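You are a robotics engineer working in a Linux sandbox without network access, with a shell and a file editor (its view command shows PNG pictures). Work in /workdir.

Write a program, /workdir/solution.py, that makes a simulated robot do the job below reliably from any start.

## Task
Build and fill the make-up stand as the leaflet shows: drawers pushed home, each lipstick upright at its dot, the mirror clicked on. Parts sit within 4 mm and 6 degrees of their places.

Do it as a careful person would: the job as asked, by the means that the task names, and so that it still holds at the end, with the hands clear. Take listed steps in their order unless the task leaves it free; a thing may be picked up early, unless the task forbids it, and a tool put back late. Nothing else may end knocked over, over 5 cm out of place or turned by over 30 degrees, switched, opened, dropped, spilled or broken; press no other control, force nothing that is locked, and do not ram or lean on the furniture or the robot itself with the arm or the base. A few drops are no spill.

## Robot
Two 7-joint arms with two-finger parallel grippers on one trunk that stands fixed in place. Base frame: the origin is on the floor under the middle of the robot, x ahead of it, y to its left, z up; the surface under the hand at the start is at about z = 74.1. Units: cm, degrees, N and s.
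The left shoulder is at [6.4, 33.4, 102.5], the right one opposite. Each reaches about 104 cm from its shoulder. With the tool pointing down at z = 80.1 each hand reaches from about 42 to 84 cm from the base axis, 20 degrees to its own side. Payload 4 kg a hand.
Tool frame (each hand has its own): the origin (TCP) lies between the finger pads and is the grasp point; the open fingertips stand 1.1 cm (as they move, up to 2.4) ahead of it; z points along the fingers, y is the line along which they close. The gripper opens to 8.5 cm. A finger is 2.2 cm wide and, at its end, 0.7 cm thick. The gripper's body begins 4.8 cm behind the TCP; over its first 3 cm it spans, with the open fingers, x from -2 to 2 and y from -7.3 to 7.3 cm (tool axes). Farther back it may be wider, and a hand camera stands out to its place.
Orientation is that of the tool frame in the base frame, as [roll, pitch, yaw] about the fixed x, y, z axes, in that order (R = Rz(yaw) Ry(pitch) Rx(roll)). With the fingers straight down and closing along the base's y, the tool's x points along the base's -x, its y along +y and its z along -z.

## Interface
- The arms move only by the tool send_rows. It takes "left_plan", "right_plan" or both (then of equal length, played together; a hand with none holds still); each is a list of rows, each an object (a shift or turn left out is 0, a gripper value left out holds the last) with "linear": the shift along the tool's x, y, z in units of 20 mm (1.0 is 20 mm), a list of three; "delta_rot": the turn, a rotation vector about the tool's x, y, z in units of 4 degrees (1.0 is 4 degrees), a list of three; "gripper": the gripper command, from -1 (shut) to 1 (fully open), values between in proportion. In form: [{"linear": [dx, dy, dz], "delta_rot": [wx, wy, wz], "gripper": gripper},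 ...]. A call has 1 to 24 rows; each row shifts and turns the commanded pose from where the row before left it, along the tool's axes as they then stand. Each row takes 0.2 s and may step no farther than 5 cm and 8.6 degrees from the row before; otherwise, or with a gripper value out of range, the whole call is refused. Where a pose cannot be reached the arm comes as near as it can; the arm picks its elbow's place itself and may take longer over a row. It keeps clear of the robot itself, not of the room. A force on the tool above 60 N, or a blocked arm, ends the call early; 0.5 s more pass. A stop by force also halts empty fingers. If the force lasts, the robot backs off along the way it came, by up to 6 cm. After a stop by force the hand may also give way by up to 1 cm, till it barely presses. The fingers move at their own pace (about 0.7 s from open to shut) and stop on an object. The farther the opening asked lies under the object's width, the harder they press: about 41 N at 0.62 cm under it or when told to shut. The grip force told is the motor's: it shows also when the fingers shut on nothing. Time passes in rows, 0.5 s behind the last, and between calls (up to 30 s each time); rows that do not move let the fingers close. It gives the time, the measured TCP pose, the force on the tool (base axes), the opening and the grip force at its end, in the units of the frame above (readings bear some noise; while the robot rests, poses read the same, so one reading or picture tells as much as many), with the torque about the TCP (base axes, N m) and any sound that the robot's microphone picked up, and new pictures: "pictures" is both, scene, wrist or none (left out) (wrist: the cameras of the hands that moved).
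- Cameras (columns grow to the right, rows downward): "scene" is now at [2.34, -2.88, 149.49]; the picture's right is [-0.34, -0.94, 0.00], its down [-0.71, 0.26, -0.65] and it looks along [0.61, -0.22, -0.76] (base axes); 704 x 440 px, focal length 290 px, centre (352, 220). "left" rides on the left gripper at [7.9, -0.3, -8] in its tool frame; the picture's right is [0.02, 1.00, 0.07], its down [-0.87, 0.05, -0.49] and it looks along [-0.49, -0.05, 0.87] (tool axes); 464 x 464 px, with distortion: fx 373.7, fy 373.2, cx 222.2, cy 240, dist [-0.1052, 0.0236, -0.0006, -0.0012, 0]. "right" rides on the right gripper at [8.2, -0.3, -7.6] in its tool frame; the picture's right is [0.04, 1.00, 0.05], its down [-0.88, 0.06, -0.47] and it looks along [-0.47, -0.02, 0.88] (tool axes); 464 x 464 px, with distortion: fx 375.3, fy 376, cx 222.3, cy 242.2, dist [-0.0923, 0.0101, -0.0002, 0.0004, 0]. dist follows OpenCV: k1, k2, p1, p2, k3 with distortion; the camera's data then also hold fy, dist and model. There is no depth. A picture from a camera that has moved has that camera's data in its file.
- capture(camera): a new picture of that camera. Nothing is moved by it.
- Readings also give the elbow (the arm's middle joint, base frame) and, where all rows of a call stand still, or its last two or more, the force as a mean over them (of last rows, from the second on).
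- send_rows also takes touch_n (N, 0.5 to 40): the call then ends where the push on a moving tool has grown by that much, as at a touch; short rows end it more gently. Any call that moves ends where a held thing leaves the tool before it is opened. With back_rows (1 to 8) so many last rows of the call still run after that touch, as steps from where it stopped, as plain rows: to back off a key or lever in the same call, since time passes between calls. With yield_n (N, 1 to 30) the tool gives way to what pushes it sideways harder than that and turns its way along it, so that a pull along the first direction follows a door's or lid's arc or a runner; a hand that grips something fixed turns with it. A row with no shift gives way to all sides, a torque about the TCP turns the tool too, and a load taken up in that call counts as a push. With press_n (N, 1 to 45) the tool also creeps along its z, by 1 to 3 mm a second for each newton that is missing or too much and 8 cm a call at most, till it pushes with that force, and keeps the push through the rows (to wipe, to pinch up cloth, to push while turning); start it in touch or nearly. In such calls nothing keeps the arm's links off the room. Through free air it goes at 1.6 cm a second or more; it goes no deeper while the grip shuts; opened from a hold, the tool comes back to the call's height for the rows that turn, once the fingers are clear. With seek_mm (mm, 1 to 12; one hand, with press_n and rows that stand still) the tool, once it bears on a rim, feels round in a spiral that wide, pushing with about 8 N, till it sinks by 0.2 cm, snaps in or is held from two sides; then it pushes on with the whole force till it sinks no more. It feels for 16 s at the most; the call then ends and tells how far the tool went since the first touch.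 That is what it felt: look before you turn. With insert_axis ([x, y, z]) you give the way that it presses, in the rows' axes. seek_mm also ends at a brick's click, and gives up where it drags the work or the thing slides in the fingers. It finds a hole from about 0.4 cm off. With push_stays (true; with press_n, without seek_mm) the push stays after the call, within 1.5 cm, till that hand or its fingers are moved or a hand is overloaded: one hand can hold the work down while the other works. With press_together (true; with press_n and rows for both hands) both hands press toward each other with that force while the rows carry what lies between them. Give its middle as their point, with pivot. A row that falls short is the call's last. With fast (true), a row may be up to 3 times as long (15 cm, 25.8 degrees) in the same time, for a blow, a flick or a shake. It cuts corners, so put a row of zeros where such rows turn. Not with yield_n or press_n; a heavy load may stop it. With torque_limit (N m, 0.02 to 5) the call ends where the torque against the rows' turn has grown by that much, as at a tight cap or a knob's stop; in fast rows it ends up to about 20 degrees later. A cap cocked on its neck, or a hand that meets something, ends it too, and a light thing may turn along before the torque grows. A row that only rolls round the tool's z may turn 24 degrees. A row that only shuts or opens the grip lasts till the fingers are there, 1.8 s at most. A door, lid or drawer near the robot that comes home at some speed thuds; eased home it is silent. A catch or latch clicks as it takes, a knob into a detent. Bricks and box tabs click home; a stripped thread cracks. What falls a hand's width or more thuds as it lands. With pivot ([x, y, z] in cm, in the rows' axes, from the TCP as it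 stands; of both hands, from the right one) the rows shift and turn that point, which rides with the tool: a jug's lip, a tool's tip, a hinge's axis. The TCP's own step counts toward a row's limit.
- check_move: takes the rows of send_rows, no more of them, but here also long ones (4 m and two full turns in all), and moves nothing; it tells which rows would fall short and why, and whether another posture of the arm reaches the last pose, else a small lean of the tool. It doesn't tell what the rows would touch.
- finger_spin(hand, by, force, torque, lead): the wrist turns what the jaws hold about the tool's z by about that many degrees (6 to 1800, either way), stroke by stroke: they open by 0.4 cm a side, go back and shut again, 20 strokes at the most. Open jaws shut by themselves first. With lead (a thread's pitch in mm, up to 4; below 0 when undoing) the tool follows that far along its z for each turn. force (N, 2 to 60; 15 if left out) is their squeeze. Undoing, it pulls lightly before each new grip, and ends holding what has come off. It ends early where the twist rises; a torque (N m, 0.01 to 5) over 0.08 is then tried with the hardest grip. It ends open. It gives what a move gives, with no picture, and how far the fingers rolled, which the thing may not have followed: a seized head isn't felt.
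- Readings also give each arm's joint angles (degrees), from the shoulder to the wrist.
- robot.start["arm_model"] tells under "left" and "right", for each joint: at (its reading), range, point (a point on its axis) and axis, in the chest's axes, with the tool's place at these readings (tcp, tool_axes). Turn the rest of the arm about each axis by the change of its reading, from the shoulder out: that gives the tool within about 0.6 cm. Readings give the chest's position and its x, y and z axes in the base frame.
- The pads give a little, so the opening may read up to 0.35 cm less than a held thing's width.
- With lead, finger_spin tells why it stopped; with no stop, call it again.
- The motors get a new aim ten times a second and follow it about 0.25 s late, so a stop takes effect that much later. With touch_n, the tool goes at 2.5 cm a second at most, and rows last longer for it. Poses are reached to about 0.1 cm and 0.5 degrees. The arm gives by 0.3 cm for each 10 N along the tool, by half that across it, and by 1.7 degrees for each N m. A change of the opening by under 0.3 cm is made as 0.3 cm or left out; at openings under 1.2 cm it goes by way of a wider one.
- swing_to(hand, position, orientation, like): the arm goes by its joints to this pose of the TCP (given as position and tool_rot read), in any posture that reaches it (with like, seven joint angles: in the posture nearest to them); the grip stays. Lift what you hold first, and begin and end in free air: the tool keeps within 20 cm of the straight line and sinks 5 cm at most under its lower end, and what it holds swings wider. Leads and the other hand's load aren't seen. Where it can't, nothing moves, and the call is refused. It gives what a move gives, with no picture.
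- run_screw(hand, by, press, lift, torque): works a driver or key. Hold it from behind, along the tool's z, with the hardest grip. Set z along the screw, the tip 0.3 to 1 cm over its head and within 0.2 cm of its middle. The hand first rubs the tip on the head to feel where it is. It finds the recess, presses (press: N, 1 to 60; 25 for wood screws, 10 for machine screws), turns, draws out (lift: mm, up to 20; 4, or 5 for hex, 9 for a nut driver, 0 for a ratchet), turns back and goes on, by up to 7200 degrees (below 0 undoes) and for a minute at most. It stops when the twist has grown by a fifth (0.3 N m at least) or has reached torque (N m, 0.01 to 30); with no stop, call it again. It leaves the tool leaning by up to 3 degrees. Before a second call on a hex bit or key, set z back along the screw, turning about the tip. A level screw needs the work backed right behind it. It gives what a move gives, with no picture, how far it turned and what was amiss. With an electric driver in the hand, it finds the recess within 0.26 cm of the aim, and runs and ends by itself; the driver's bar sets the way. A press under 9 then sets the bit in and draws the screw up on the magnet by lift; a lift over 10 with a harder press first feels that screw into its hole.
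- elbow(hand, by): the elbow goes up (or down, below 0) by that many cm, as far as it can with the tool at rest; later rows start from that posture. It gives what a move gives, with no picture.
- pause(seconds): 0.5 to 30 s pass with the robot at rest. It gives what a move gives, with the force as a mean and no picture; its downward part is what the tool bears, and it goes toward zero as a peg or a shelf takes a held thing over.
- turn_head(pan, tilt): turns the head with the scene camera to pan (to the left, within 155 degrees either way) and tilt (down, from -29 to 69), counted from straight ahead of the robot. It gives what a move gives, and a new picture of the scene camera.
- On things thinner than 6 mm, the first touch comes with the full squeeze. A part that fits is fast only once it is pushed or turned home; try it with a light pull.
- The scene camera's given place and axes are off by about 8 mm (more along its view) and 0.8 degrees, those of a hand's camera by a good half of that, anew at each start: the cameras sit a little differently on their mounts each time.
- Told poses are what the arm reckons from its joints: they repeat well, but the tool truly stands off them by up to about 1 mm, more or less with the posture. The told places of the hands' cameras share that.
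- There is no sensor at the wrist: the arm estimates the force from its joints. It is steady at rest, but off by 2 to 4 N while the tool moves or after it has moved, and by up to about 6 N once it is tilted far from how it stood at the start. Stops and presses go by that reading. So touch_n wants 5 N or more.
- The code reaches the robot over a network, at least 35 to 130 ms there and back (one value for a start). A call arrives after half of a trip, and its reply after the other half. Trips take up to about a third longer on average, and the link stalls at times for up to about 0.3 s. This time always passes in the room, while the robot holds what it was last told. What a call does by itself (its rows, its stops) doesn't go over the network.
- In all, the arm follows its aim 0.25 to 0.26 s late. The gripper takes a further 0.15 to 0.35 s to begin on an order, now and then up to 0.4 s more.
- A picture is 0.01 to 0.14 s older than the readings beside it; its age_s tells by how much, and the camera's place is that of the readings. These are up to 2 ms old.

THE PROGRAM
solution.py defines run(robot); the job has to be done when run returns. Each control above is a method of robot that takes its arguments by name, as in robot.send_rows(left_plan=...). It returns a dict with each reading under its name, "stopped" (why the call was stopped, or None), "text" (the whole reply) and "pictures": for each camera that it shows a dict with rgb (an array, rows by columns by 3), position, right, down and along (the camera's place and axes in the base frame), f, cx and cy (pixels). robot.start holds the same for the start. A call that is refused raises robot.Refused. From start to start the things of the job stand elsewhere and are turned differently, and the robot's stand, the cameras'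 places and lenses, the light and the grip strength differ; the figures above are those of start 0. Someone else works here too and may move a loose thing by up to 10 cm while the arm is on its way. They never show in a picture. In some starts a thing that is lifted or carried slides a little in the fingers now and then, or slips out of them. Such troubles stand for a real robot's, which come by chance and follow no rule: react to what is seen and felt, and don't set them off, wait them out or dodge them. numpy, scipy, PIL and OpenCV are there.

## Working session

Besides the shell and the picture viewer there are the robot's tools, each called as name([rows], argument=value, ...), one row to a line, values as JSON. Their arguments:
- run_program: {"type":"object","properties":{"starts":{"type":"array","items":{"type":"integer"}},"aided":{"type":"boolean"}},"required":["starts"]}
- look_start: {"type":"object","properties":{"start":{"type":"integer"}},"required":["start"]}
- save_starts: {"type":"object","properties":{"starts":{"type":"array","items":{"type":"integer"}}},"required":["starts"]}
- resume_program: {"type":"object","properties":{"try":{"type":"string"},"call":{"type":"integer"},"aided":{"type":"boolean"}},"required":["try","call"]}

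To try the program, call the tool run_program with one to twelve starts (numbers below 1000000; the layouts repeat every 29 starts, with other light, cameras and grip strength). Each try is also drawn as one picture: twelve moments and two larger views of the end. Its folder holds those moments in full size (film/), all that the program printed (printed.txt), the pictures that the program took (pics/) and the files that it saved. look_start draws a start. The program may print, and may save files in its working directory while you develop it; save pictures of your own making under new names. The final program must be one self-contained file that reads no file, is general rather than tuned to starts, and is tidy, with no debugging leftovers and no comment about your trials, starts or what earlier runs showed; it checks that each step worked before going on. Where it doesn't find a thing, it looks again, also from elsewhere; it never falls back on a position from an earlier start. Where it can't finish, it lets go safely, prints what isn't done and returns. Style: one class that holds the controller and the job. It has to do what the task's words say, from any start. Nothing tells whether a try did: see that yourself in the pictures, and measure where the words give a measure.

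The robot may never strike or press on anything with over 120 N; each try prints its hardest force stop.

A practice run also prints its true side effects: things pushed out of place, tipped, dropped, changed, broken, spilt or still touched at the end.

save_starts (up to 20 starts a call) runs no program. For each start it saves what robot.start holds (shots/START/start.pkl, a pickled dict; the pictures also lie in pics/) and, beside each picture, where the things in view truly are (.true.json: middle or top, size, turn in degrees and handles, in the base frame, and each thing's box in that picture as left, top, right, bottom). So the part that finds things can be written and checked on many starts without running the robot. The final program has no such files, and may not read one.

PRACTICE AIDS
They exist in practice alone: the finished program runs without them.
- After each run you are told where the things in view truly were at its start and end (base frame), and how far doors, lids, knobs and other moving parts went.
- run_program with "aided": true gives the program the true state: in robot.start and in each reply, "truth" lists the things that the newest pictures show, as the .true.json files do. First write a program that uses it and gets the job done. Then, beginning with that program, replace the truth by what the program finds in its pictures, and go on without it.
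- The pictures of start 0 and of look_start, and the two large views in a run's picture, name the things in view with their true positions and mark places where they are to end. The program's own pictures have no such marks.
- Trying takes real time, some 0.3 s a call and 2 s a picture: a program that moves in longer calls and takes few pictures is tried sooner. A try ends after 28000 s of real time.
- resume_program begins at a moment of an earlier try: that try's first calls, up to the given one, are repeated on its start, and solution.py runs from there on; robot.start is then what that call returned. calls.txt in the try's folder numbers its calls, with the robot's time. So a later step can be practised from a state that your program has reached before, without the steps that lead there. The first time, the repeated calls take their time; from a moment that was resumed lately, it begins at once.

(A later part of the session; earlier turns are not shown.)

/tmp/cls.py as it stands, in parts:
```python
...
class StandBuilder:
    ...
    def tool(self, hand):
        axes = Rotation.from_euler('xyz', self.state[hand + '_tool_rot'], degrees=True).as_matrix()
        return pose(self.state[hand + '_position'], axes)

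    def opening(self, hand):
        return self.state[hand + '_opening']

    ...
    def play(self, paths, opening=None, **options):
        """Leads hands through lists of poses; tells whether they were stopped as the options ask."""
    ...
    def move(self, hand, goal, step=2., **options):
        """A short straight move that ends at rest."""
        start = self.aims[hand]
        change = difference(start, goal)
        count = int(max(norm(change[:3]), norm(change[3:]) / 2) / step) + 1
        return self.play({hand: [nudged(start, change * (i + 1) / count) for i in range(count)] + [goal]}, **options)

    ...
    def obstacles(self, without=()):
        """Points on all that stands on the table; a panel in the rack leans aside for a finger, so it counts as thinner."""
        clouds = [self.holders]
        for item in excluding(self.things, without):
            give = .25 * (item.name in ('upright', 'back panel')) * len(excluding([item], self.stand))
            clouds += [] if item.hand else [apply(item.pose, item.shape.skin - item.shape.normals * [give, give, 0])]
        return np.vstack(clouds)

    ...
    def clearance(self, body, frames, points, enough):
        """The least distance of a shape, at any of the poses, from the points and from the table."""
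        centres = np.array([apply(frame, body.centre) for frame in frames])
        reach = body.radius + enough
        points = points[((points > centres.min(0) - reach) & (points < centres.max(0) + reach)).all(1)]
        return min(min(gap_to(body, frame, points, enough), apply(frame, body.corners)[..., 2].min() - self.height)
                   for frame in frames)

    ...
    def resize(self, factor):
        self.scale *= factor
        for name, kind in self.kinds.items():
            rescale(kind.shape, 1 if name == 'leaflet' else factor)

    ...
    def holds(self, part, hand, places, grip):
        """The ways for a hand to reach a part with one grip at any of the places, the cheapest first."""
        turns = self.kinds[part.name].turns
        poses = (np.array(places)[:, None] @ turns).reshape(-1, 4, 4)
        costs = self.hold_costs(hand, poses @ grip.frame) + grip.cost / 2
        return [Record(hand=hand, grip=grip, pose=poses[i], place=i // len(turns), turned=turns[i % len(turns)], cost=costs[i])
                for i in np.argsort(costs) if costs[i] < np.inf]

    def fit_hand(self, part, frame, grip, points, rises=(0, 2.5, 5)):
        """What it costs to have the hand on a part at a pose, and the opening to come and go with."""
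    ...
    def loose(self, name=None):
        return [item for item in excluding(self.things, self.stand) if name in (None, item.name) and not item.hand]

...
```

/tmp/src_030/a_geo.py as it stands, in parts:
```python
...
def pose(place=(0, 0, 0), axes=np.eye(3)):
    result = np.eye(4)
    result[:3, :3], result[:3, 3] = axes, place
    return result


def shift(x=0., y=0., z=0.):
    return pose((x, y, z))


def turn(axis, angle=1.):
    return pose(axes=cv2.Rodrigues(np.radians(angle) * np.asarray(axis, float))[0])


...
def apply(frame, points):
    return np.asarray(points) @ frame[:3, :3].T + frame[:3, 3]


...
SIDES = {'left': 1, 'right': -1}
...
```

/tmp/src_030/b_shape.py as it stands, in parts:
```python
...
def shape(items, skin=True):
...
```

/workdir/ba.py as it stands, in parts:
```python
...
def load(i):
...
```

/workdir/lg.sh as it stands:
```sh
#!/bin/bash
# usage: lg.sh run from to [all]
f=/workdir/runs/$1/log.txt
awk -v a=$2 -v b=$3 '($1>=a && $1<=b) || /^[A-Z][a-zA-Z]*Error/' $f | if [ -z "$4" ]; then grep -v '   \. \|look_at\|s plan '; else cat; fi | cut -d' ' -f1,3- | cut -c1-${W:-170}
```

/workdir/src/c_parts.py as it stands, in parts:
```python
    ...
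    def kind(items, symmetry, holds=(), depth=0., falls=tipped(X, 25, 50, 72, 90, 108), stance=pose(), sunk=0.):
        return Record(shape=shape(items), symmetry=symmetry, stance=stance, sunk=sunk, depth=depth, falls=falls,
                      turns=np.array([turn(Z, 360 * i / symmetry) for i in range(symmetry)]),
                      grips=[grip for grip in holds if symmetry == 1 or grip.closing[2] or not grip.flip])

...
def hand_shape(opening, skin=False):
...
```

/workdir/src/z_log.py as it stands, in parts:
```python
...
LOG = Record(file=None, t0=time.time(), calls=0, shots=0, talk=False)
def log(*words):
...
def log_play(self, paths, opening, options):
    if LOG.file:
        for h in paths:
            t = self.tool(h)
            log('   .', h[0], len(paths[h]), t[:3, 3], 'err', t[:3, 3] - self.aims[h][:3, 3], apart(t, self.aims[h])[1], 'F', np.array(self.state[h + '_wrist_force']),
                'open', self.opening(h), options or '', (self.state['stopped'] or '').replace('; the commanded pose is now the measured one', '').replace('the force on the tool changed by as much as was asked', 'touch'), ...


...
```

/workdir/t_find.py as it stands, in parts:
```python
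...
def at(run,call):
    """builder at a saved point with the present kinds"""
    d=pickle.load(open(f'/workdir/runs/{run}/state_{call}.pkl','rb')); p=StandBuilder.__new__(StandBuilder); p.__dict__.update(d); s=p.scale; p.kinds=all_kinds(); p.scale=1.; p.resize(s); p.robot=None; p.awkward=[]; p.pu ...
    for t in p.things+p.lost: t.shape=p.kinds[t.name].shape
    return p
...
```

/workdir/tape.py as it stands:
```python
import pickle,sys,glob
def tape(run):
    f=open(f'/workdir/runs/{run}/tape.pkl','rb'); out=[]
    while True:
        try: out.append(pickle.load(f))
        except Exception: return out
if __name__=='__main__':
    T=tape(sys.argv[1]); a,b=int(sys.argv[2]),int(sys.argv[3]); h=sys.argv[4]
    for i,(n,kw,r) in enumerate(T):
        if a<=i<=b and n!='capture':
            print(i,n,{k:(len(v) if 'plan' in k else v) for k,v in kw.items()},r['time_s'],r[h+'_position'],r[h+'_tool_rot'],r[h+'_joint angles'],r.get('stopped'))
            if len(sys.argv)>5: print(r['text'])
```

View /tmp/a.jpg

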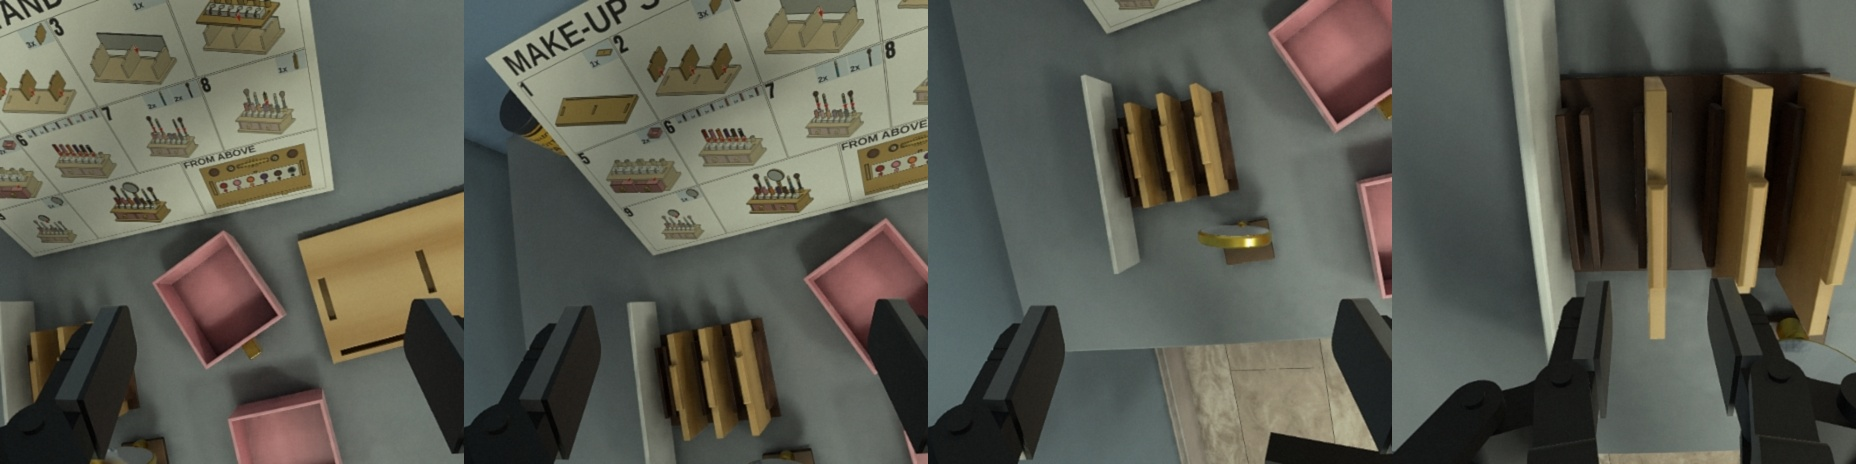

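```bash
cd /workdir && sed -n 80,140p dev.py; W=200 ./lg.sh 032_start6 122 260 | grep -v 'still' | head -50; python - <<'E'
from tape import tape
T=tape('032_start6')
for i,(n,k,r) in enumerate(T):
    if r.get('heard'): print(i,n,r['heard'])
E
```

```text
    im=np.zeros((int(75*k),int(150*k),3),np.uint8); px=lambda P:np.int32(np.c_[(80-P[:,1])*k,(105-P[:,0])*k])
    for u in px(GRID_ORIGIN+CELL*np.argwhere(p.margins>0)): cv2.circle(im,tuple(u.tolist()),1,(60,60,60),-1)
    for t,P in p.floor_plan():
        for u in px(P): cv2.circle(im,tuple(u.tolist()),1,(0,0,255) if not t else (255,150,255) if p.movable(t) else (0,200,200),-1)
    for F,col in zip([p.base.pose]+list(way[-1:]),((255,255,255),(0,255,0))):
        for A in (FOOTPRINT,FORECOURT): cv2.polylines(im,[px(apply(F,np.array([(A[0,i],A[1,j],0) for i,j in ((0,0),(0,1),(1,1),(1,0))])*p.scale))],True,col,2 if A is FOOTPRINT else 1)
    for h in SIDES: cv2.circle(im,tuple(px(shoulder(h)[None])[0].tolist()),int(70*k),(255,120,0))
    return im
def load_fits(run):
    out=[]
    with open(glob.glob(f'/workdir/runs/{run.rstrip("/")}/fits.pkl')[0],'rb') as f:
        while True:
            try: out.append(pickle.load(f))
            except EOFError: return out
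_K={}
def revive(d):
    """(builder-like record, views, items) of a saved fit, with the present shapes"""
    if d['scale'] not in _K:
        _K[d['scale']]=all_kinds()
        for n,k in _K[d['scale']].items(): rescale(k.shape,1 if n=='leaflet' else d['scale'])
    p=StandBuilder.__new__(StandBuilder); p.kinds=_K[d['scale']]; p.scale=d['scale']; p.height=d['height']; p.things=[]
    for n,F,h,s in d['things']: t=thing(n,p.kinds[n].shape,F,h); t.sunk=s; p.things.append(t)
    V=[]
    for v in d['views']:
        v=Record(**vars(v)); v.rgb=cv2.imdecode(v.rgb,1); v.smooth=cv2.GaussianBlur(v.rgb.astype(np.float32),(0,0),.7); v.hands=[thing('hand',hand_shape(round(o,2)),pose(),h) for h,o in v.hands]; V.append(v)
    return p,V,[p.things[i] for i in d['items']]
def fit_at(run,call): return revive([d for d in load_fits(run) if d['call']==call][0])
128 measure upright 0.64 [0.03 -0.23 0.33 -0.38 0.24 0.03] base 0.70 [0 -0.14 0.14 0.01 0.1 0.1] [-0.13 0.04 -0.09 -0.01 -0.01 -0.09]
133 short upright 0.09
135 measure upright 0.62 [0 0.03 -0.03 0.14 0.06 -0.17] base 0.64 [0 -0.03 0.01 -0.05 0.01 -0.05] [-0.11 0.06 -0.08 -0.01 -0.07 -0.07]
139 measure upright 0.70 [-0.06 -0.05 0.13 0.01 0.18 0.18] base 0.67 [-0.02 -0.02 0.02 0.04 0.02 0.1] [-0.13 0.06 -0.05 -0.07 -0.06 -0.12]
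139 PLACED upright [-0.03 0.05 0.02 0.05 0.14 -0.28]
139 POINT 4
139 CHOSEN back panel left [2.5 0 4.4] 0 1.11 3.00 left [2.5 0 4.4] 0 2.92 3.00 meet None cost 4.03
143 measure back panel 0.39 [0.07 0 0 0 0 0.02]
143 MISHAP the back panel is not where it was work>advance>approach
143 POINT mishap
177 measure base 0.73 [0.03 -0.01 -0.04 0.01 0.1 0] [-0.01 0.04 -0.01 0.06 -0.07 0.01] [-0.05 -0.01 -0.01 0.11 -0.15 -0.07] [-0.01 -0.01 0.03 0 -0.02 0.05]
183 measure back panel 0.28 [-0.15 0.37 -0.04 -2.43 -0.45 1.53] [0 0.01 -0.01 0 0.02 0]
188 likeliest back panel 0.56 1 [54.01 72.82 74.21]
188 REFOUND back panel [54.01 72.82 74.21 88.8 0 9]
188 POINT 4
188 MISHAP no hand can bring the back panel to its place work>advance>plan_step
188 POINT mishap
220 measure base 0.76 [-0.06 -0.01 0.01 -0.01 0.04 0.05] [-0.01 -0.01 -0.01 0.01 0 -0.07] [-0.01 -0.01 -0.01 0.01 0 -0.07] [0.02 0.06 0 -0.06 -0.06 -0.07]
220 POINT 4
220 MISHAP no hand can bring the back panel to its place work>advance>plan_step
220 POINT mishap
220 travel fault left 0.21 ease -0.21 [-162 6 -180 112 24 58 73] 18 34 [40.44 4.46 90.5 124.6 17.9 133.5] [44 56.64 108 180 0 0]
253 measure base 0.74 [-0.08 -0.01 0.04 0.01 -0.04 0.03] [-0.03 0.01 0 0.06 -0.04 -0.02] [0.01 0.09 0.04 -0.04 0.02 -0.02] [-0.01 -0.04 -0.04 0.06 0 0.01]
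253 POINT 4
253 MISHAP no hand can bring the back panel to its place work>advance>plan_step
253 POINT mishap
```

```bash
cd /workdir && python - <<'E'
from tape import tape
import cv2,numpy as np
T=tape('032_start6')
for i in (47,51,55,93,97,118,122,124,139,143): print(i,T[i][2].get('time_s'),end='; ')
r='runs/032_start6/film/'
ims=[cv2.imread(r+f) for f in ('03_98s.png','04_119s.png','05_143s.png','06_171s.png','07_204s.png','08_241s.png')]
print(ims[0].shape)
ims=[cv2.resize(i,(620,int(620*i.shape[0]/i.shape[1]))) for i in ims]
cv2.imwrite('/tmp/a.jpg',np.vstack([np.hstack(ims[:3]),np.hstack(ims[3:])]))
E
W=200 ./lg.sh 032_start6 89 101 all
```

```text
47 None; 51 None; 55 108.4; 93 None; 97 179.3; 118 None; 122 217.3; 124 222.1; 139 None; 143 None; (400, 640, 3)
89    . l 7 [49.45 11.76 85.87] err [0.1 0.02 0.13] 0.46 F [-0.3 1.5 1.1] open 2.95  
89 POINT 2
89 plan upright left [0 0 6.2] 20 2.67 3.20 left [0 0 6.2] 20 2.80 3.20 meet None cost 5.47
89 plan upright None
89 plan upright left [0 0 5.2] 10 2.12 3.20 left [0 0 5.2] 10 0.74 3.20 meet None cost 2.86
89 plan upright None
89 CHOSEN upright left [0 0 5.2] 10 2.12 3.20 left [0 0 5.2] 10 0.74 3.20 meet None cost 2.86
90    . l 2 [49.45 11.77 85.87] err [0.1 0.03 0.13] 0.46 F [-0.5 1.6 1] open 3.24  
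92    . l 16 [56.51 56.61 87.75] err [-0.14 0.16 -0.08] 0.47 F [-1.2 2.7 0.3] open 3.24  
93 measure upright 0.81 [-0.03 -0.01 0 -0.06 0.36 0]
94    . l 6 [57 56.6 84.97] err [-0.13 0.02 -0.1] 0.50 F [0.8 2.4 0.5] open 3.24  
95    . l 4 [57.77 56.73 80.9] err [-0.09 0.04 -0.04] 0.44 F [0.3 1.4 -0.6] open 3.24 {'touch_n': 9} 
96    . l 2 [57.77 56.73 80.91] err [-0.09 0.04 -0.03] 0.44 F [0.3 1.2 -0.5] open 0.79  
97    . l 7 [57.76 56.8 85.04] err [-0.1 0.11 -0.1] 0.44 F [0.5 1.4 -0.9] open 0.79  
98    . r 16 [43.93 -44 107.92] err [-0.07 0 -0.08] 0.22 F [-1.5 2 0.4] open 8.47  
100    . l 19 [61.3 11.91 83.85] err [0.08 0.06 0.08] 0.33 F [0.1 2 0.3] open 0.79  
101 look_at right 24.57
```

View /tmp/a.jpg

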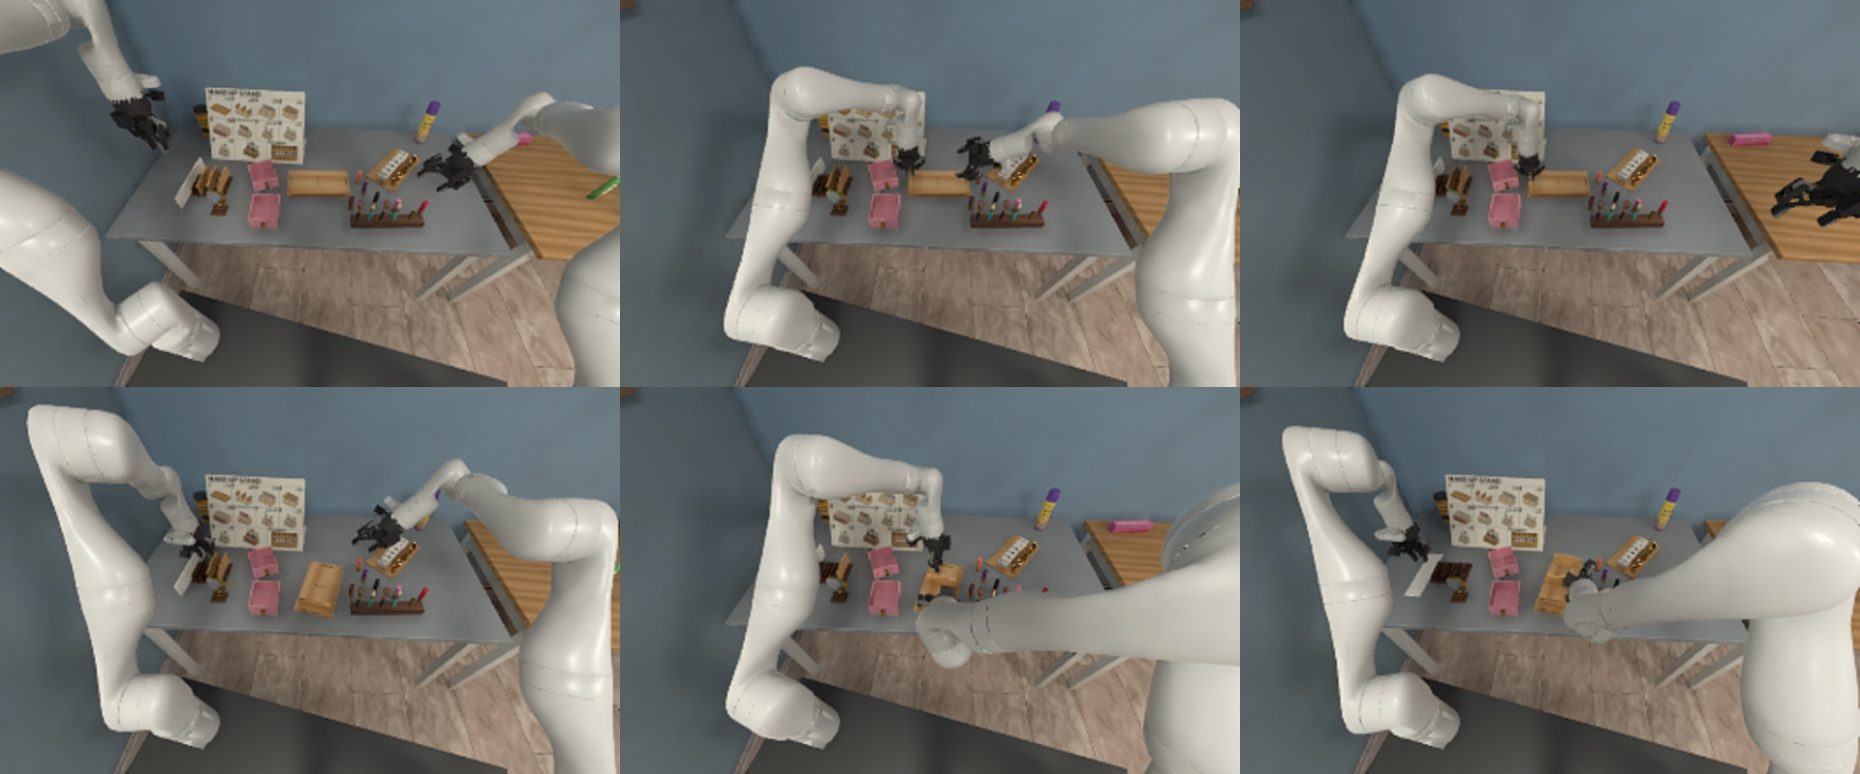

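```bash
cd /workdir && cat t_find.py | head -30; cat > t_flat.py <<'E'
from t_find import *
LOG.talk=True
p=at('032_start6',188)
part=p.loose('back panel')[0]; kind=p.kinds['back panel']; points=p.obstacles([part])
print(p.height, apply(part.pose,part.shape.corners)[...,2].min())
for g in kind.grips:
    if g.closing[2]:
        H=p.holds(part,'left',[part.pose],g)
        print(g.point,g.lean,g.flip,round(g.reach,2),[(round(h.cost,1),)+tuple(p.fit_hand(part,h.pose,g,points))+(round(p.clearance(hand_shape(round(g.width,1)),[h.pose@g.frame],points[:0],2),2),) for h in H])
E
python t_flat.py | head -60
```

```text
import dev
from dev import *
def at(run,call):
    """builder at a saved point with the present kinds"""
    d=pickle.load(open(f'/workdir/runs/{run}/state_{call}.pkl','rb')); p=StandBuilder.__new__(StandBuilder); p.__dict__.update(d); s=p.scale; p.kinds=all_kinds(); p.scale=1.; p.resize(s); p.robot=None; p.awkward=[]; p.pushes=[]
    for t in p.things+p.lost: t.shape=p.kinds[t.name].shape
    return p
def views(p,run,a,b): return [v for v in tape_views(p,run,b) if v.call>a]
74.01673318680989 73.91320449196027Traceback (most recent call last):
  File "/workdir/t_flat.py", line 8, in <module>
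    H=p.holds(part,'left',[part.pose],g)
  File "/tmp/cls.py", line 520, in holds
    costs = self.hold_costs(hand, poses @ grip.frame) + grip.cost / 2
                                          ^^^^^^^^^^
AttributeError: 'types.SimpleNamespace' object has no attribute 'frame'
```

```bash
cd /workdir && sed -i 's/^part=p.loose/p.size_grips(); part=p.loose/' t_flat.py && python t_flat.py | head -60
```

```text
74.01673318680989 73.91320449196027
[0.   0.   3.27] 0 0 0.14 [(np.float64(5.2), inf, None, np.float64(0.03))]
[0.   0.   3.27] 0 180 0.14 [(np.float64(6.4), inf, None, np.float64(0.03))]
[-4.    0.    3.27] 0 0 0.14 [(np.float64(6.9), inf, None, np.float64(0.03))]
[-4.    0.    3.27] 0 180 0.14 [(np.float64(7.5), inf, None, np.float64(0.03))]
[4.   0.   3.27] 0 0 0.14 [(np.float64(6.4), inf, None, np.float64(0.03))]
[4.   0.   3.27] 0 180 0.14 [(np.float64(7.6), inf, None, np.float64(0.03))]
[-8.    0.    3.27] 0 0 0.14 [(np.float64(9.8), inf, None, np.float64(0.03))]
[-8.    0.    3.27] 0 180 0.14 [(np.float64(9.5), inf, None, np.float64(0.03))]
[8.   0.   3.27] 0 0 0.14 [(np.float64(7.6), inf, None, np.float64(0.03))]
[8.   0.   3.27] 0 180 0.14 [(np.float64(8.9), inf, None, np.float64(0.03))]
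[0.   0.   3.27] -15 0 -0.14 [(np.float64(12.8), inf, None, np.float64(0.03))]
[0.   0.   3.27] -15 180 -0.14 [(np.float64(11.8), inf, None, np.float64(0.03))]
[-4.    0.    3.27] -15 0 -0.14 []
[-4.    0.    3.27] -15 180 -0.14 []
[4.   0.   3.27] -15 0 -0.14 [(np.float64(12.3), inf, None, np.float64(0.03))]
[4.   0.   3.27] -15 180 -0.14 [(np.float64(11.7), inf, None, np.float64(0.03))]
[-8.    0.    3.27] -15 0 -0.14 []
[-8.    0.    3.27] -15 180 -0.14 []
[8.   0.   3.27] -15 0 -0.14 [(np.float64(12.4), inf, None, np.float64(0.03))]
[8.   0.   3.27] -15 180 -0.14 [(np.float64(12.9), inf, None, np.float64(0.03))]
[0.   0.   3.27] 15 0 -0.14 [(np.float64(9.1), inf, None, np.float64(0.03))]
[0.   0.   3.27] 15 180 -0.14 [(np.float64(10.9), inf, None, np.float64(0.03))]
[-4.    0.    3.27] 15 0 -0.14 [(np.float64(10.4), inf, None, np.float64(0.03))]
[-4.    0.    3.27] 15 180 -0.14 [(np.float64(12.0), inf, None, np.float64(0.03))]
[4.   0.   3.27] 15 0 -0.14 [(np.float64(10.2), inf, None, np.float64(0.03))]
[4.   0.   3.27] 15 180 -0.14 [(np.float64(12.2), inf, None, np.float64(0.03))]
[-8.    0.    3.27] 15 0 -0.14 [(np.float64(11.7), inf, None, np.float64(0.03))]
[-8.    0.    3.27] 15 180 -0.14 [(np.float64(13.1), inf, None, np.float64(0.03))]
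[8.   0.   3.27] 15 0 -0.14 [(np.float64(11.2), inf, None, np.float64(0.03))]
[8.   0.   3.27] 15 180 -0.14 [(np.float64(13.6), inf, None, np.float64(0.03))]
[0.   0.   3.27] -30 0 -0.47 []
[0.   0.   3.27] -30 180 -0.47 []
[-4.    0.    3.27] -30 0 -0.47 []
[-4.    0.    3.27] -30 180 -0.47 []
[4.   0.   3.27] -30 0 -0.47 []
[4.   0.   3.27] -30 180 -0.47 []
[-8.    0.    3.27] -30 0 -0.47 []
[-8.    0.    3.27] -30 180 -0.47 []
[8.   0.   3.27] -30 0 -0.47 [(np.float64(21.8), inf, None, np.float64(0.03))]
[8.   0.   3.27] -30 180 -0.47 [(np.float64(20.1), inf, None, np.float64(0.03))]
[0.   0.   3.27] 30 0 -0.47 []
[0.   0.   3.27] 30 180 -0.47 []
[-4.    0.    3.27] 30 0 -0.47 [(np.float64(22.6), inf, None, np.float64(0.03))]
[-4.    0.    3.27] 30 180 -0.47 [(np.float64(26.2), inf, None, np.float64(0.03))]
[4.   0.   3.27] 30 0 -0.47 []
[4.   0.   3.27] 30 180 -0.47 []
[-8.    0.    3.27] 30 0 -0.47 [(np.float64(19.0), inf, None, np.float64(0.03))]
[-8.    0.    3.27] 30 180 -0.47 [(np.float64(22.1), inf, None, np.float64(0.03))]
[8.   0.   3.27] 30 0 -0.47 []
[8.   0.   3.27] 30 180 -0.47 []
```

```bash
cd /workdir && W=210 ./lg.sh 032_start10 480 99999 all | grep -v 'still\|s plan\| plan \|look_at' | awk '$1>=495' | grep -n 'CHOSEN\|MISHAP\|touch$\|stop\|heard' | head -40; grep 'likeliest.*\(brush\|post\)' runs/032_start10/log.txt; python - <<'E'
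import json,glob
for f in glob.glob('/workdir/shots/10/pics/*scene*.true.json'):
    d=json.load(open(f))
    for t in (d if isinstance(d,list) else d.get('things',d)): 
        s=str(t)
        if 'brush' in s or 'block' in s or 'post' in s: print(s[:170])
E
```

```text
17:511 CHOSEN post right [0 0 5.4] 0 0.57 3.60 right [0 0 5.4] 0 1.88 3.60 meet None cost 2.46
29:527 MISHAP the stand is not where it was work>advance>carry_out>insert>sight>measure_at_stand
44:553    . r 14 [57.16 -27.29 94.06] err [-0.08 0.09 0.17] 0.42 F [-0.3 -1.2 0.9] open 1.17   heard: thud
57:565 CHOSEN mirror right [0 0 6.7] -10 1.56 3.60 right [0 0 6.7] -10 0.44 3.60 meet None cost 2.00
73:585    . r 3 [57.21 -27.28 97.59] err [-0.07 0.02 0.3] 0.34 F [-0.4 -0.4 7] open 1.17   heard: snap
40 118s likeliest powder brush 0.61 1 [47.74 -36.53 75.29]
40 119s likeliest powder brush 0.53 1 [44.23 -44.37 75.32]
40 120s likeliest shadow brush 0.58 1 [39.9 -54.05 75.35]
40 122s likeliest shadow brush 0.50 19 [42.29 -48.32 75.26]
40 123s likeliest post 0.59 1 [46.01 -40.45 75.22]
{'name': 'black powder brush', 'centre': [47.7, -36.5, 81.7], 'size': [2.6, 2.6, 12.9], 'yaw': 42.0, 'tilt': 0, 'foot_top_z': [75.2, 88.1], 'box': [414, 202, 427, 226]}
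{'name': 'teal shadow brush', 'centre': [42.4, -48.3, 80.9], 'size': [1.2, 1.2, 11.3], 'yaw': -76.0, 'tilt': 0, 'foot_top_z': [75.2, 86.6], 'box': [455, 212, 468, 231]}
```

```bash
cd /workdir && python - <<'E'
import cv2
im=cv2.imread('runs/032_start10/film.png'); print(im.shape)
h=im.shape[0]
cv2.imwrite('/tmp/a.jpg',im[int(h*.4):])
E
```

```text
(1000, 1280, 3)
```

View /tmp/a.jpg

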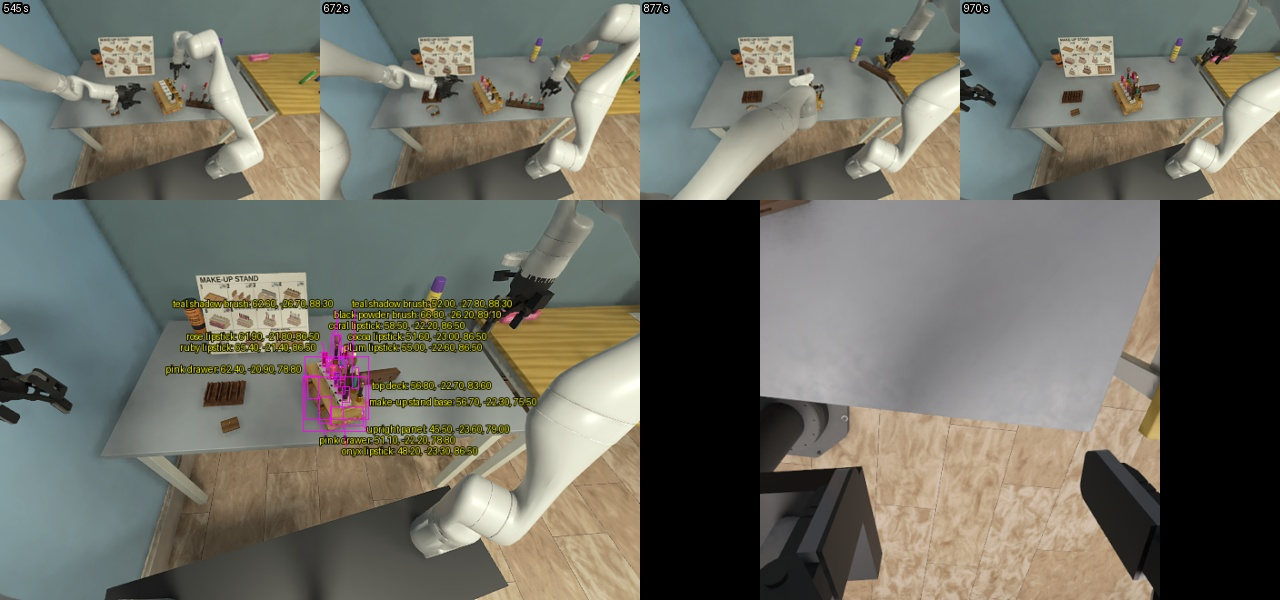

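```bash
cd /workdir && W=210 ./lg.sh 032_start10 511 530 all | grep -v 'still\|s plan\| plan \|look_at'; ls runs/032_start10/fit_05*; python - <<'E'
import cv2,numpy as np,glob
ims=[]
for r in sorted(glob.glob('/workdir/runs/03[012]_start*')+glob.glob('/workdir/runs/029_start*')):
    f=sorted(glob.glob(r+'/fit_*_post.jpg'))
    if f:
        im=cv2.imread(f[0])[300:760,230:690]; im=cv2.resize(im,(300,300)); cv2.putText(im,r[14:],(5,20),0,.6,(255,255,255),2); ims.append(im)
while len(ims)%6: ims.append(0*ims[0])
cv2.imwrite('/tmp/a.jpg',np.vstack([np.hstack(ims[i:i+6]) for i in range(0,len(ims),6)]))
E
```

```text
511 measure powder brush 0.84 [-0.04 0.02 0.22 0.25 0.23 0] deck 0.71 [-0.02 0 0.02 0.01 -0.02 -0.04] [0.11 -0.01 -0.01 0.02 0.13 0.04]
511 PLACED powder brush [0.07 -0.02 0.07 -0.36 0.34 0]
511 POINT 18
511 CHOSEN post right [0 0 5.4] 0 0.57 3.60 right [0 0 5.4] 0 1.88 3.60 meet None cost 2.46
512    . r 2 [67.46 -31.74 94.93] err [-0.01 -0.02 0.09] 0.18 F [-0.1 -1.6 1.4] open 3.55  
514    . r 10 [45.92 -40.34 88.96] err [-0.03 0.11 0.11] 0.28 F [-0.9 -1 -0.2] open 3.55  
515 measure post 0.62 [-0.01 0 0 0 0.05 0.29]
516    . r 6 [45.96 -40.32 86.12] err [0.02 0.11 0.07] 0.53 F [0.7 0.3 1.9] open 3.55  
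517    . r 4 [45.94 -40.35 81.92] err [-0.01 0.08 0.07] 0.53 F [-0.5 -1.6 1] open 3.55 {'touch_n': 9} 
518    . r 2 [45.96 -40.36 81.92] err [0.01 0.07 0.07] 0.62 F [-0.9 -1.8 0.6] open 1.17  
519    . r 8 [45.91 -40.37 87.25] err [-0.04 0.06 0.1] 0.22 F [-0.4 -0.3 -1.4] open 1.17  
521    . l 26 [44.06 43.93 108.02] err [0.06 -0.07 0.02] 0.28 F [2.3 -1.4 -0.1] open 8.46  
523    . r 20 [57.41 -27.78 94.29] err [0.15 -0.47 0.46] 1.35 F [1 -7.7 2.6] open 1.17  
526    . l 18 [52.69 -9.68 98.62] err [-0.06 -0.11 -0.04] 0.20 F [1.6 -4.9 -1.2] open 8.46  
527 measure post 0.37 [-0.33 -0.05 -0.18 -0.31 1.31 0] deck 0.31 [-0.31 -0.58 -0.07 0 0 0.19] [0.04 -0.01 -0.05 0.02 0.06 0.02]
527 MISHAP the stand is not where it was work>advance>carry_out>insert>sight>measure_at_stand
527 POINT mishap
528    . l 18 [44.05 43.95 108.05] err [0.05 -0.05 0.05] 0.37 F [0.4 -0.5 -0.1] open 8.46  
529    . r 15 [44.07 -64.28 107.04] err [0.07 0.05 -0.96] 1.17 F [-0.8 -1.5 -3.1] open 1.17  
530    . l 14 [65.95 7.87 112.9] err [-0.05 -0.13 0.05] 0.16 F [2.7 -0.8 0.7] open 8.50  
runs/032_start10/fit_0503_powder.jpg
runs/032_start10/fit_0511_powder.jpg
runs/032_start10/fit_0515_post.jpg
runs/032_start10/fit_0527_post.jpg
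runs/032_start10/fit_0551_deck.jpg
runs/032_start10/fit_0557_post.jpg
runs/032_start10/fit_0565_post.jpg
runs/032_start10/fit_0570_mirror.jpg
runs/032_start10/fit_0581_mirror.jpg
runs/032_start10/fit_0590_mirror.jpg
```

View /tmp/a.jpg

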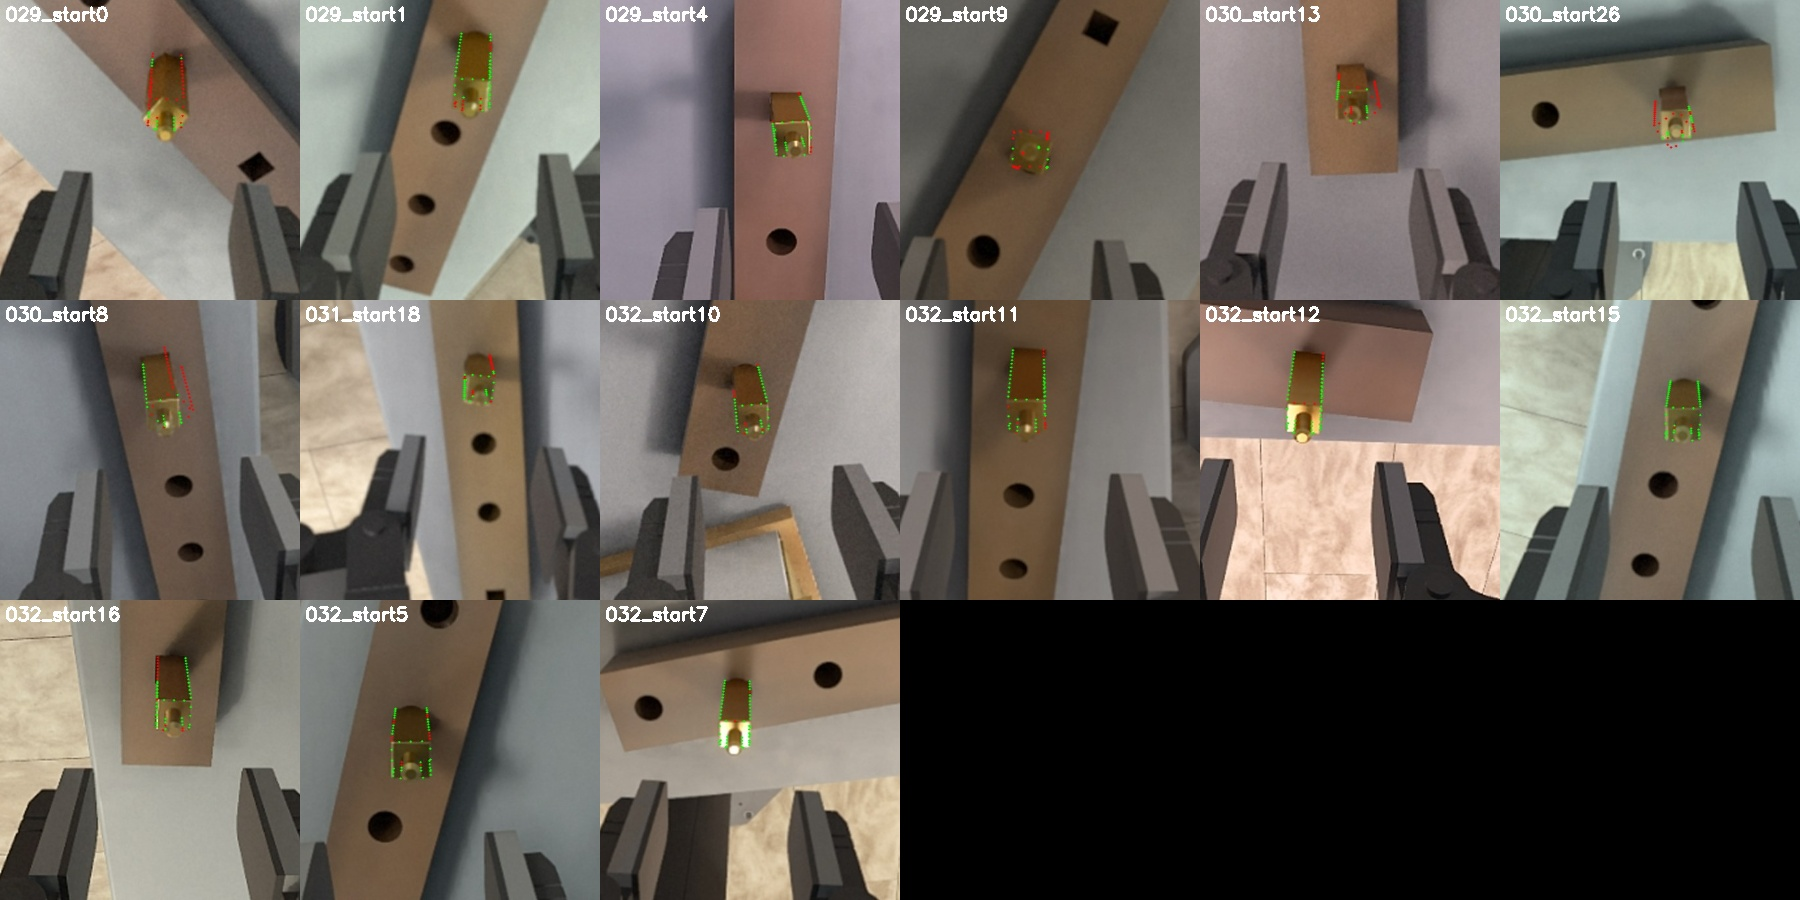

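```bash
cd /workdir && cat build.py; cat extra.py | head -80; cat sub.py; grep -n "^5[0-9][0-9]\b" runs/032_start10/calls.txt | sed -n 12,24p | cut -c1-200
```

```text
import glob,sys,re
src=''.join(open(f).read() for f in sorted(glob.glob('/workdir/src/[a-y]_*.py')) if 't_mot' not in f)
if 'final' in sys.argv:
    src=''.join(l for l in src.splitlines(True) if not l.rstrip().endswith('#D'))+'\n\ndef run(robot):\n    StandBuilder(robot).run()\n'
else:
    entry=(sys.argv[1:] or ['run'])[0]
    src+=open('/workdir/src/z_log.py').read()+(open('/workdir/extra.py').read() if entry!='run' else '')+f'''

def run(robot):
    LOG.file = open('log.txt', 'w'); LOG.t0 = time.time()
    if robot.start.get('time_s', 1) > 0:
        builder = StandBuilder.__new__(StandBuilder); path = open('/workdir/resume.txt').read().strip()
        builder.__dict__.update(pickle.load(open(path, 'rb')), robot=Recorder(robot), troubles=(RuntimeError, LookupError, ValueError, robot.Refused)); log('resumed', path)
        LOG.calls = int(path.split('_')[-1][:-4]) if 'state_' in path else 0
    else:
        builder = StandBuilder(Recorder(robot))
    try:
        builder.{entry}()
    except Exception:
        log(traceback.format_exc()); print(traceback.format_exc()[-120:])
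    print('calls', LOG.calls, 'real', round(time.time() - LOG.t0))
'''
open('/workdir/solution.py','w').write(src); compile(src,'solution.py','exec'); print(len(src.splitlines()),'lines')

def _t(self):
    def show(tag,h='right'):
        log(tag,self.state['time_s'],self.tool(h),np.array(self.state[h+'_joint angles']),posture(h,[self.tool(h)])[0].round(),np.array(self.state[h+'_elbow']),difference(self.aims[h],self.tool(h)),[l for l in self.state['text'].split('\n') if ':' not in l[:22] and 'allow' not in l])
    show('s'); show('s','left')
    self.state=self.robot.elbow(hand='left',by=20); show('elbow','left')
    self.set_opening('left',5); show('still','left')
    P=self.parks['right']
    for goal in (shift(z=15)@self.aims['right'],):
        self.move('right',goal); show('up')
    try:
        self.state=self.robot.swing_to(hand='right',position=P[:3,3].tolist(),orientation=Rotation.from_matrix(P[:3,:3]).as_euler('xyz',degrees=True).tolist(),like=posture('right',[P])[0].tolist()); self.aims['right']=P; show('swing')
    except self.robot.Refused as e: log('refused',e)
    self.set_opening('right',5); show('still')
    log(self.robot.check_move(right_plan=[{'linear':[2,0,0]}]*20)['text'][:900])
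StandBuilder.t=_t
def sub(f,a,b,n=1):
    f='/workdir/'+f if '.' in f else __import__('glob').glob(f'/workdir/src/{f}_*.py')[0]
    s=open(f).read(); assert s.count(a)==n or (n==0 and a in s),(f,s.count(a),a); open(f,'w').write(s.replace(a,b))
def redef(f,name,text):
    """replace a function or method by name"""
    import re,glob
    f=glob.glob(f'/workdir/src/{f}_*.py')[0]; L=open(f).read().split('\n')
    i=[k for k,l in enumerate(L) if re.match(r'( {4})?def '+name+r'\(',l)]; assert len(i)==1,(name,i); i=i[0]
    ind=len(L[i])-len(L[i].lstrip()); j=i+1
    while j<len(L) and (not L[j].strip() or len(L[j])-len(L[j].lstrip())>ind): j+=1
    while not L[j-1].strip(): j-=1
    new=text.strip('\n').split('\n') if text.strip() else []
    if not new:
        while j<len(L) and not L[j].strip(): j+=1
    open(f,'w').write('\n'.join(L[:i]+new+L[j:]))
511:511 823.0 s capture
512:512 824.3 s send_rows
513:513 824.4 s check_move
514:514 826.9 s send_rows
515:515 827.0 s capture
516:516 828.9 s send_rows
517:517 831.3 s send_rows
518:518 833.0 s send_rows
519:519 835.2 s send_rows
520:520 841.0 s send_rows
521:521 841.9 s send_rows
522:522 841.9 s check_move
523:523 846.5 s send_rows
```

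```bash
cd /workdir && cat > extra.py <<'E'

def _t(self):
    self.state = self.robot.start; self.aims = {h: self.tool(h) for h in SIDES}
    shots = []
    def shot(tag, h='right'):
        im = self.robot.capture(camera=h)['pictures'][h]['rgb'][:, :, ::-1].copy(); im = cv2.resize(im, (300, 300)); cv2.putText(im, str(tag), (5, 20), 0, .6, (0, 0, 255), 2); shots.append(im)
        log(tag, self.tool(h), np.array(self.state[h + '_wrist_force']), np.array(self.state[h + '_torque']), self.opening(h))
        ims = shots + [0 * im] * (-len(shots) % 6)
        cv2.imwrite('/workdir/v/exp.jpg', np.vstack([np.hstack(ims[i:i + 6]) for i in range(0, len(ims), 6)])); cv2.imwrite('exp.jpg', np.vstack([np.hstack(ims[i:i + 6]) for i in range(0, len(ims), 6)]))
    exec(open('/workdir/exp.txt').read(), {**globals(), 'self': self, 'shot': shot})
StandBuilder.t = _t
E
cat > exp.txt <<'E'
h='right'; A=self.aims[h]
shot('start')
self.move(h, shift(z=1)@A, step=.1); shot('slow 1')
self.state=self.robot.pause(seconds=20); shot('wait')
self.move(h, shift(z=2.8)@A, step=.1); shot('slow 2.8')
self.state=self.robot.pause(seconds=20); shot('wait')
self.move(h, A, step=.3, touch_n=6); shot('down')
A=self.aims[h]
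for k in range(6):
    self.play({h:[shift(z=.5*(k+t))@A@turn(Z,12*np.sin(4*np.pi*t)) for t in np.arange(1,25)/24]}); shot(f'twist {.5*k+.5}')
E
python build.py t; echo /workdir/runs/032_start10/state_511.pkl > resume.txt
```

```text
2231 lines
```

resume_program(try="032_start10", call=518)

```text
start 10: the program ran to its end; ended at 917 s after 23 calls; force stops 0; side effects: mu stem is still touched; picture: runs/033_start10/film.png
truly, at the start (base frame, cm): make-up stand base middle [56.7, -22.3, 75.5], turned -174.0 degrees; upright panel middle [69.8, 20.1, 78.8], turned 79.0 degrees; upright panel middle [69.9, 15.9, 78.8], turned 77.0 degrees; upright panel middle [68.4, 10.7, 78.8], turned 79.0 degrees; white back panel middle [70.7, 23.9, 78.0], turned 169.0 degrees; pink drawer middle [50.5, -0.4, 77.5], turned -47.0 degrees; pink drawer middle [68.9, -4.3, 77.5], turned -85.0 degrees; top deck middle [77.1, -53.7, 76.6], turned 96.0 degrees; ruby lipstick middle [58.5, -54.7, 78.3], turned -99.0 degrees; rose lipstick middle [61.1, -37.3, 78.3], turned 75.0 degrees; coral lipstick middle [71.7, -34.2, 78.3], turned 169.0 degrees; plum lipstick middle [39.2, -67.9, 78.3], turned -66.0 degrees; cocoa lipstick middle [45.9, -63.7, 78.3], turned -172.0 degrees; onyx lipstick middle [59.5, -45.2, 78.3], turned -160.0 degrees; black powder brush middle [47.7, -36.5, 81.7], turned 42.0 degrees; teal shadow brush middle [42.4, -48.3, 80.9], turned -76.0 degrees
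truly, at the end (base frame, cm): make-up stand base middle [56.7, -22.3, 75.5], turned -174.0 degrees; upright panel middle [68.0, -21.1, 79.0], turned 6.0 degrees; upright panel middle [56.8, -22.4, 79.0], turned 6.0 degrees; upright panel middle [45.5, -23.6, 79.0], turned 7.0 degrees; white back panel middle [57.4, -28.6, 78.5], turned 6.0 degrees; pink drawer middle [51.0, -22.2, 78.8], turned -174.0 degrees; pink drawer middle [62.4, -21.0, 78.8], turned -174.0 degrees; top deck middle [56.8, -22.8, 83.6], turned -174.0 degrees; gold mirror stem middle [45.9, -40.4, 79.6], turned 173.0 degrees; round mirror middle [53.2, 15.6, 80.2], turned 94.0 degrees; brush block middle [45.0, -47.1, 76.3], turned -98.0 degrees; mirror rest middle [54.6, 15.4, 75.8], turned -82.0 degrees
calls 534 real 85
```

```bash
cd /workdir && cut -c1-170 runs/033_start10/log.txt | grep -v '   \. '
```

```text
0 0s resumed /workdir/runs/032_start10/state_511.pkl
512 1s start [45.94 -40.34 81.93 -180 0.1 -97.7] [-0.9 -1.8 0.6] [0.2 -0.09 0.01] 1.17
514 5s slow 1 [45.98 -40.33 82.93 -180 0.2 -97.6] [-1.6 -0.3 -2.6] [0.1 -0.19 -0.11] 1.17
516 23s wait [45.97 -40.33 82.97 180 0.1 -97.6] [-1.4 -0.3 -1] [0.03 -0.18 -0.19] 1.17
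518 27s slow 2.8 [45.97 -40.32 84.72 180 0.1 -97.6] [-1.4 -0.4 -0.6] [0.02 -0.24 -0.1] 1.17
520 45s wait [45.96 -40.32 84.71 180 0.1 -97.6] [-1.2 -0.4 -0.6] [-0.01 -0.18 -0.1] 1.17
522 48s down [45.9 -40.33 81.93 180 0.1 -97.6] [-1.1 -0.5 -0.4] [-0.07 -0.19 -0.05] 1.17
524 55s twist 0.5 [45.97 -40.34 82.41 -179.9 0.2 -97.4] [0 -1.6 -0.1] [0 -0.13 -0.04] 1.17
526 61s twist 1.0 [46 -40.41 82.88 -179.8 0.2 -97.5] [0.4 -0.5 1.8] [-0.15 0.07 -0.06] 1.17
528 67s twist 1.5 [45.97 -40.33 83.38 -179.8 0.2 -97.1] [1.3 -0.8 0.6] [-0.04 0.22 -0.11] 1.17
530 73s twist 2.0 [45.98 -40.3 83.81 -179.9 0 -97.4] [-1.8 -0.2 0.4] [0.03 -0.13 -0.06] 1.17
532 79s twist 2.5 [45.95 -40.34 84.37 179.9 0.1 -97.2] [-0.9 -1.9 0.3] [0.07 -0.04 0.01] 1.17
534 85s twist 3.0 [45.91 -40.38 84.81 -179.9 0.1 -97.2] [0.2 -0.5 1.3] [0.05 0.19 -0.18] 0.55
```

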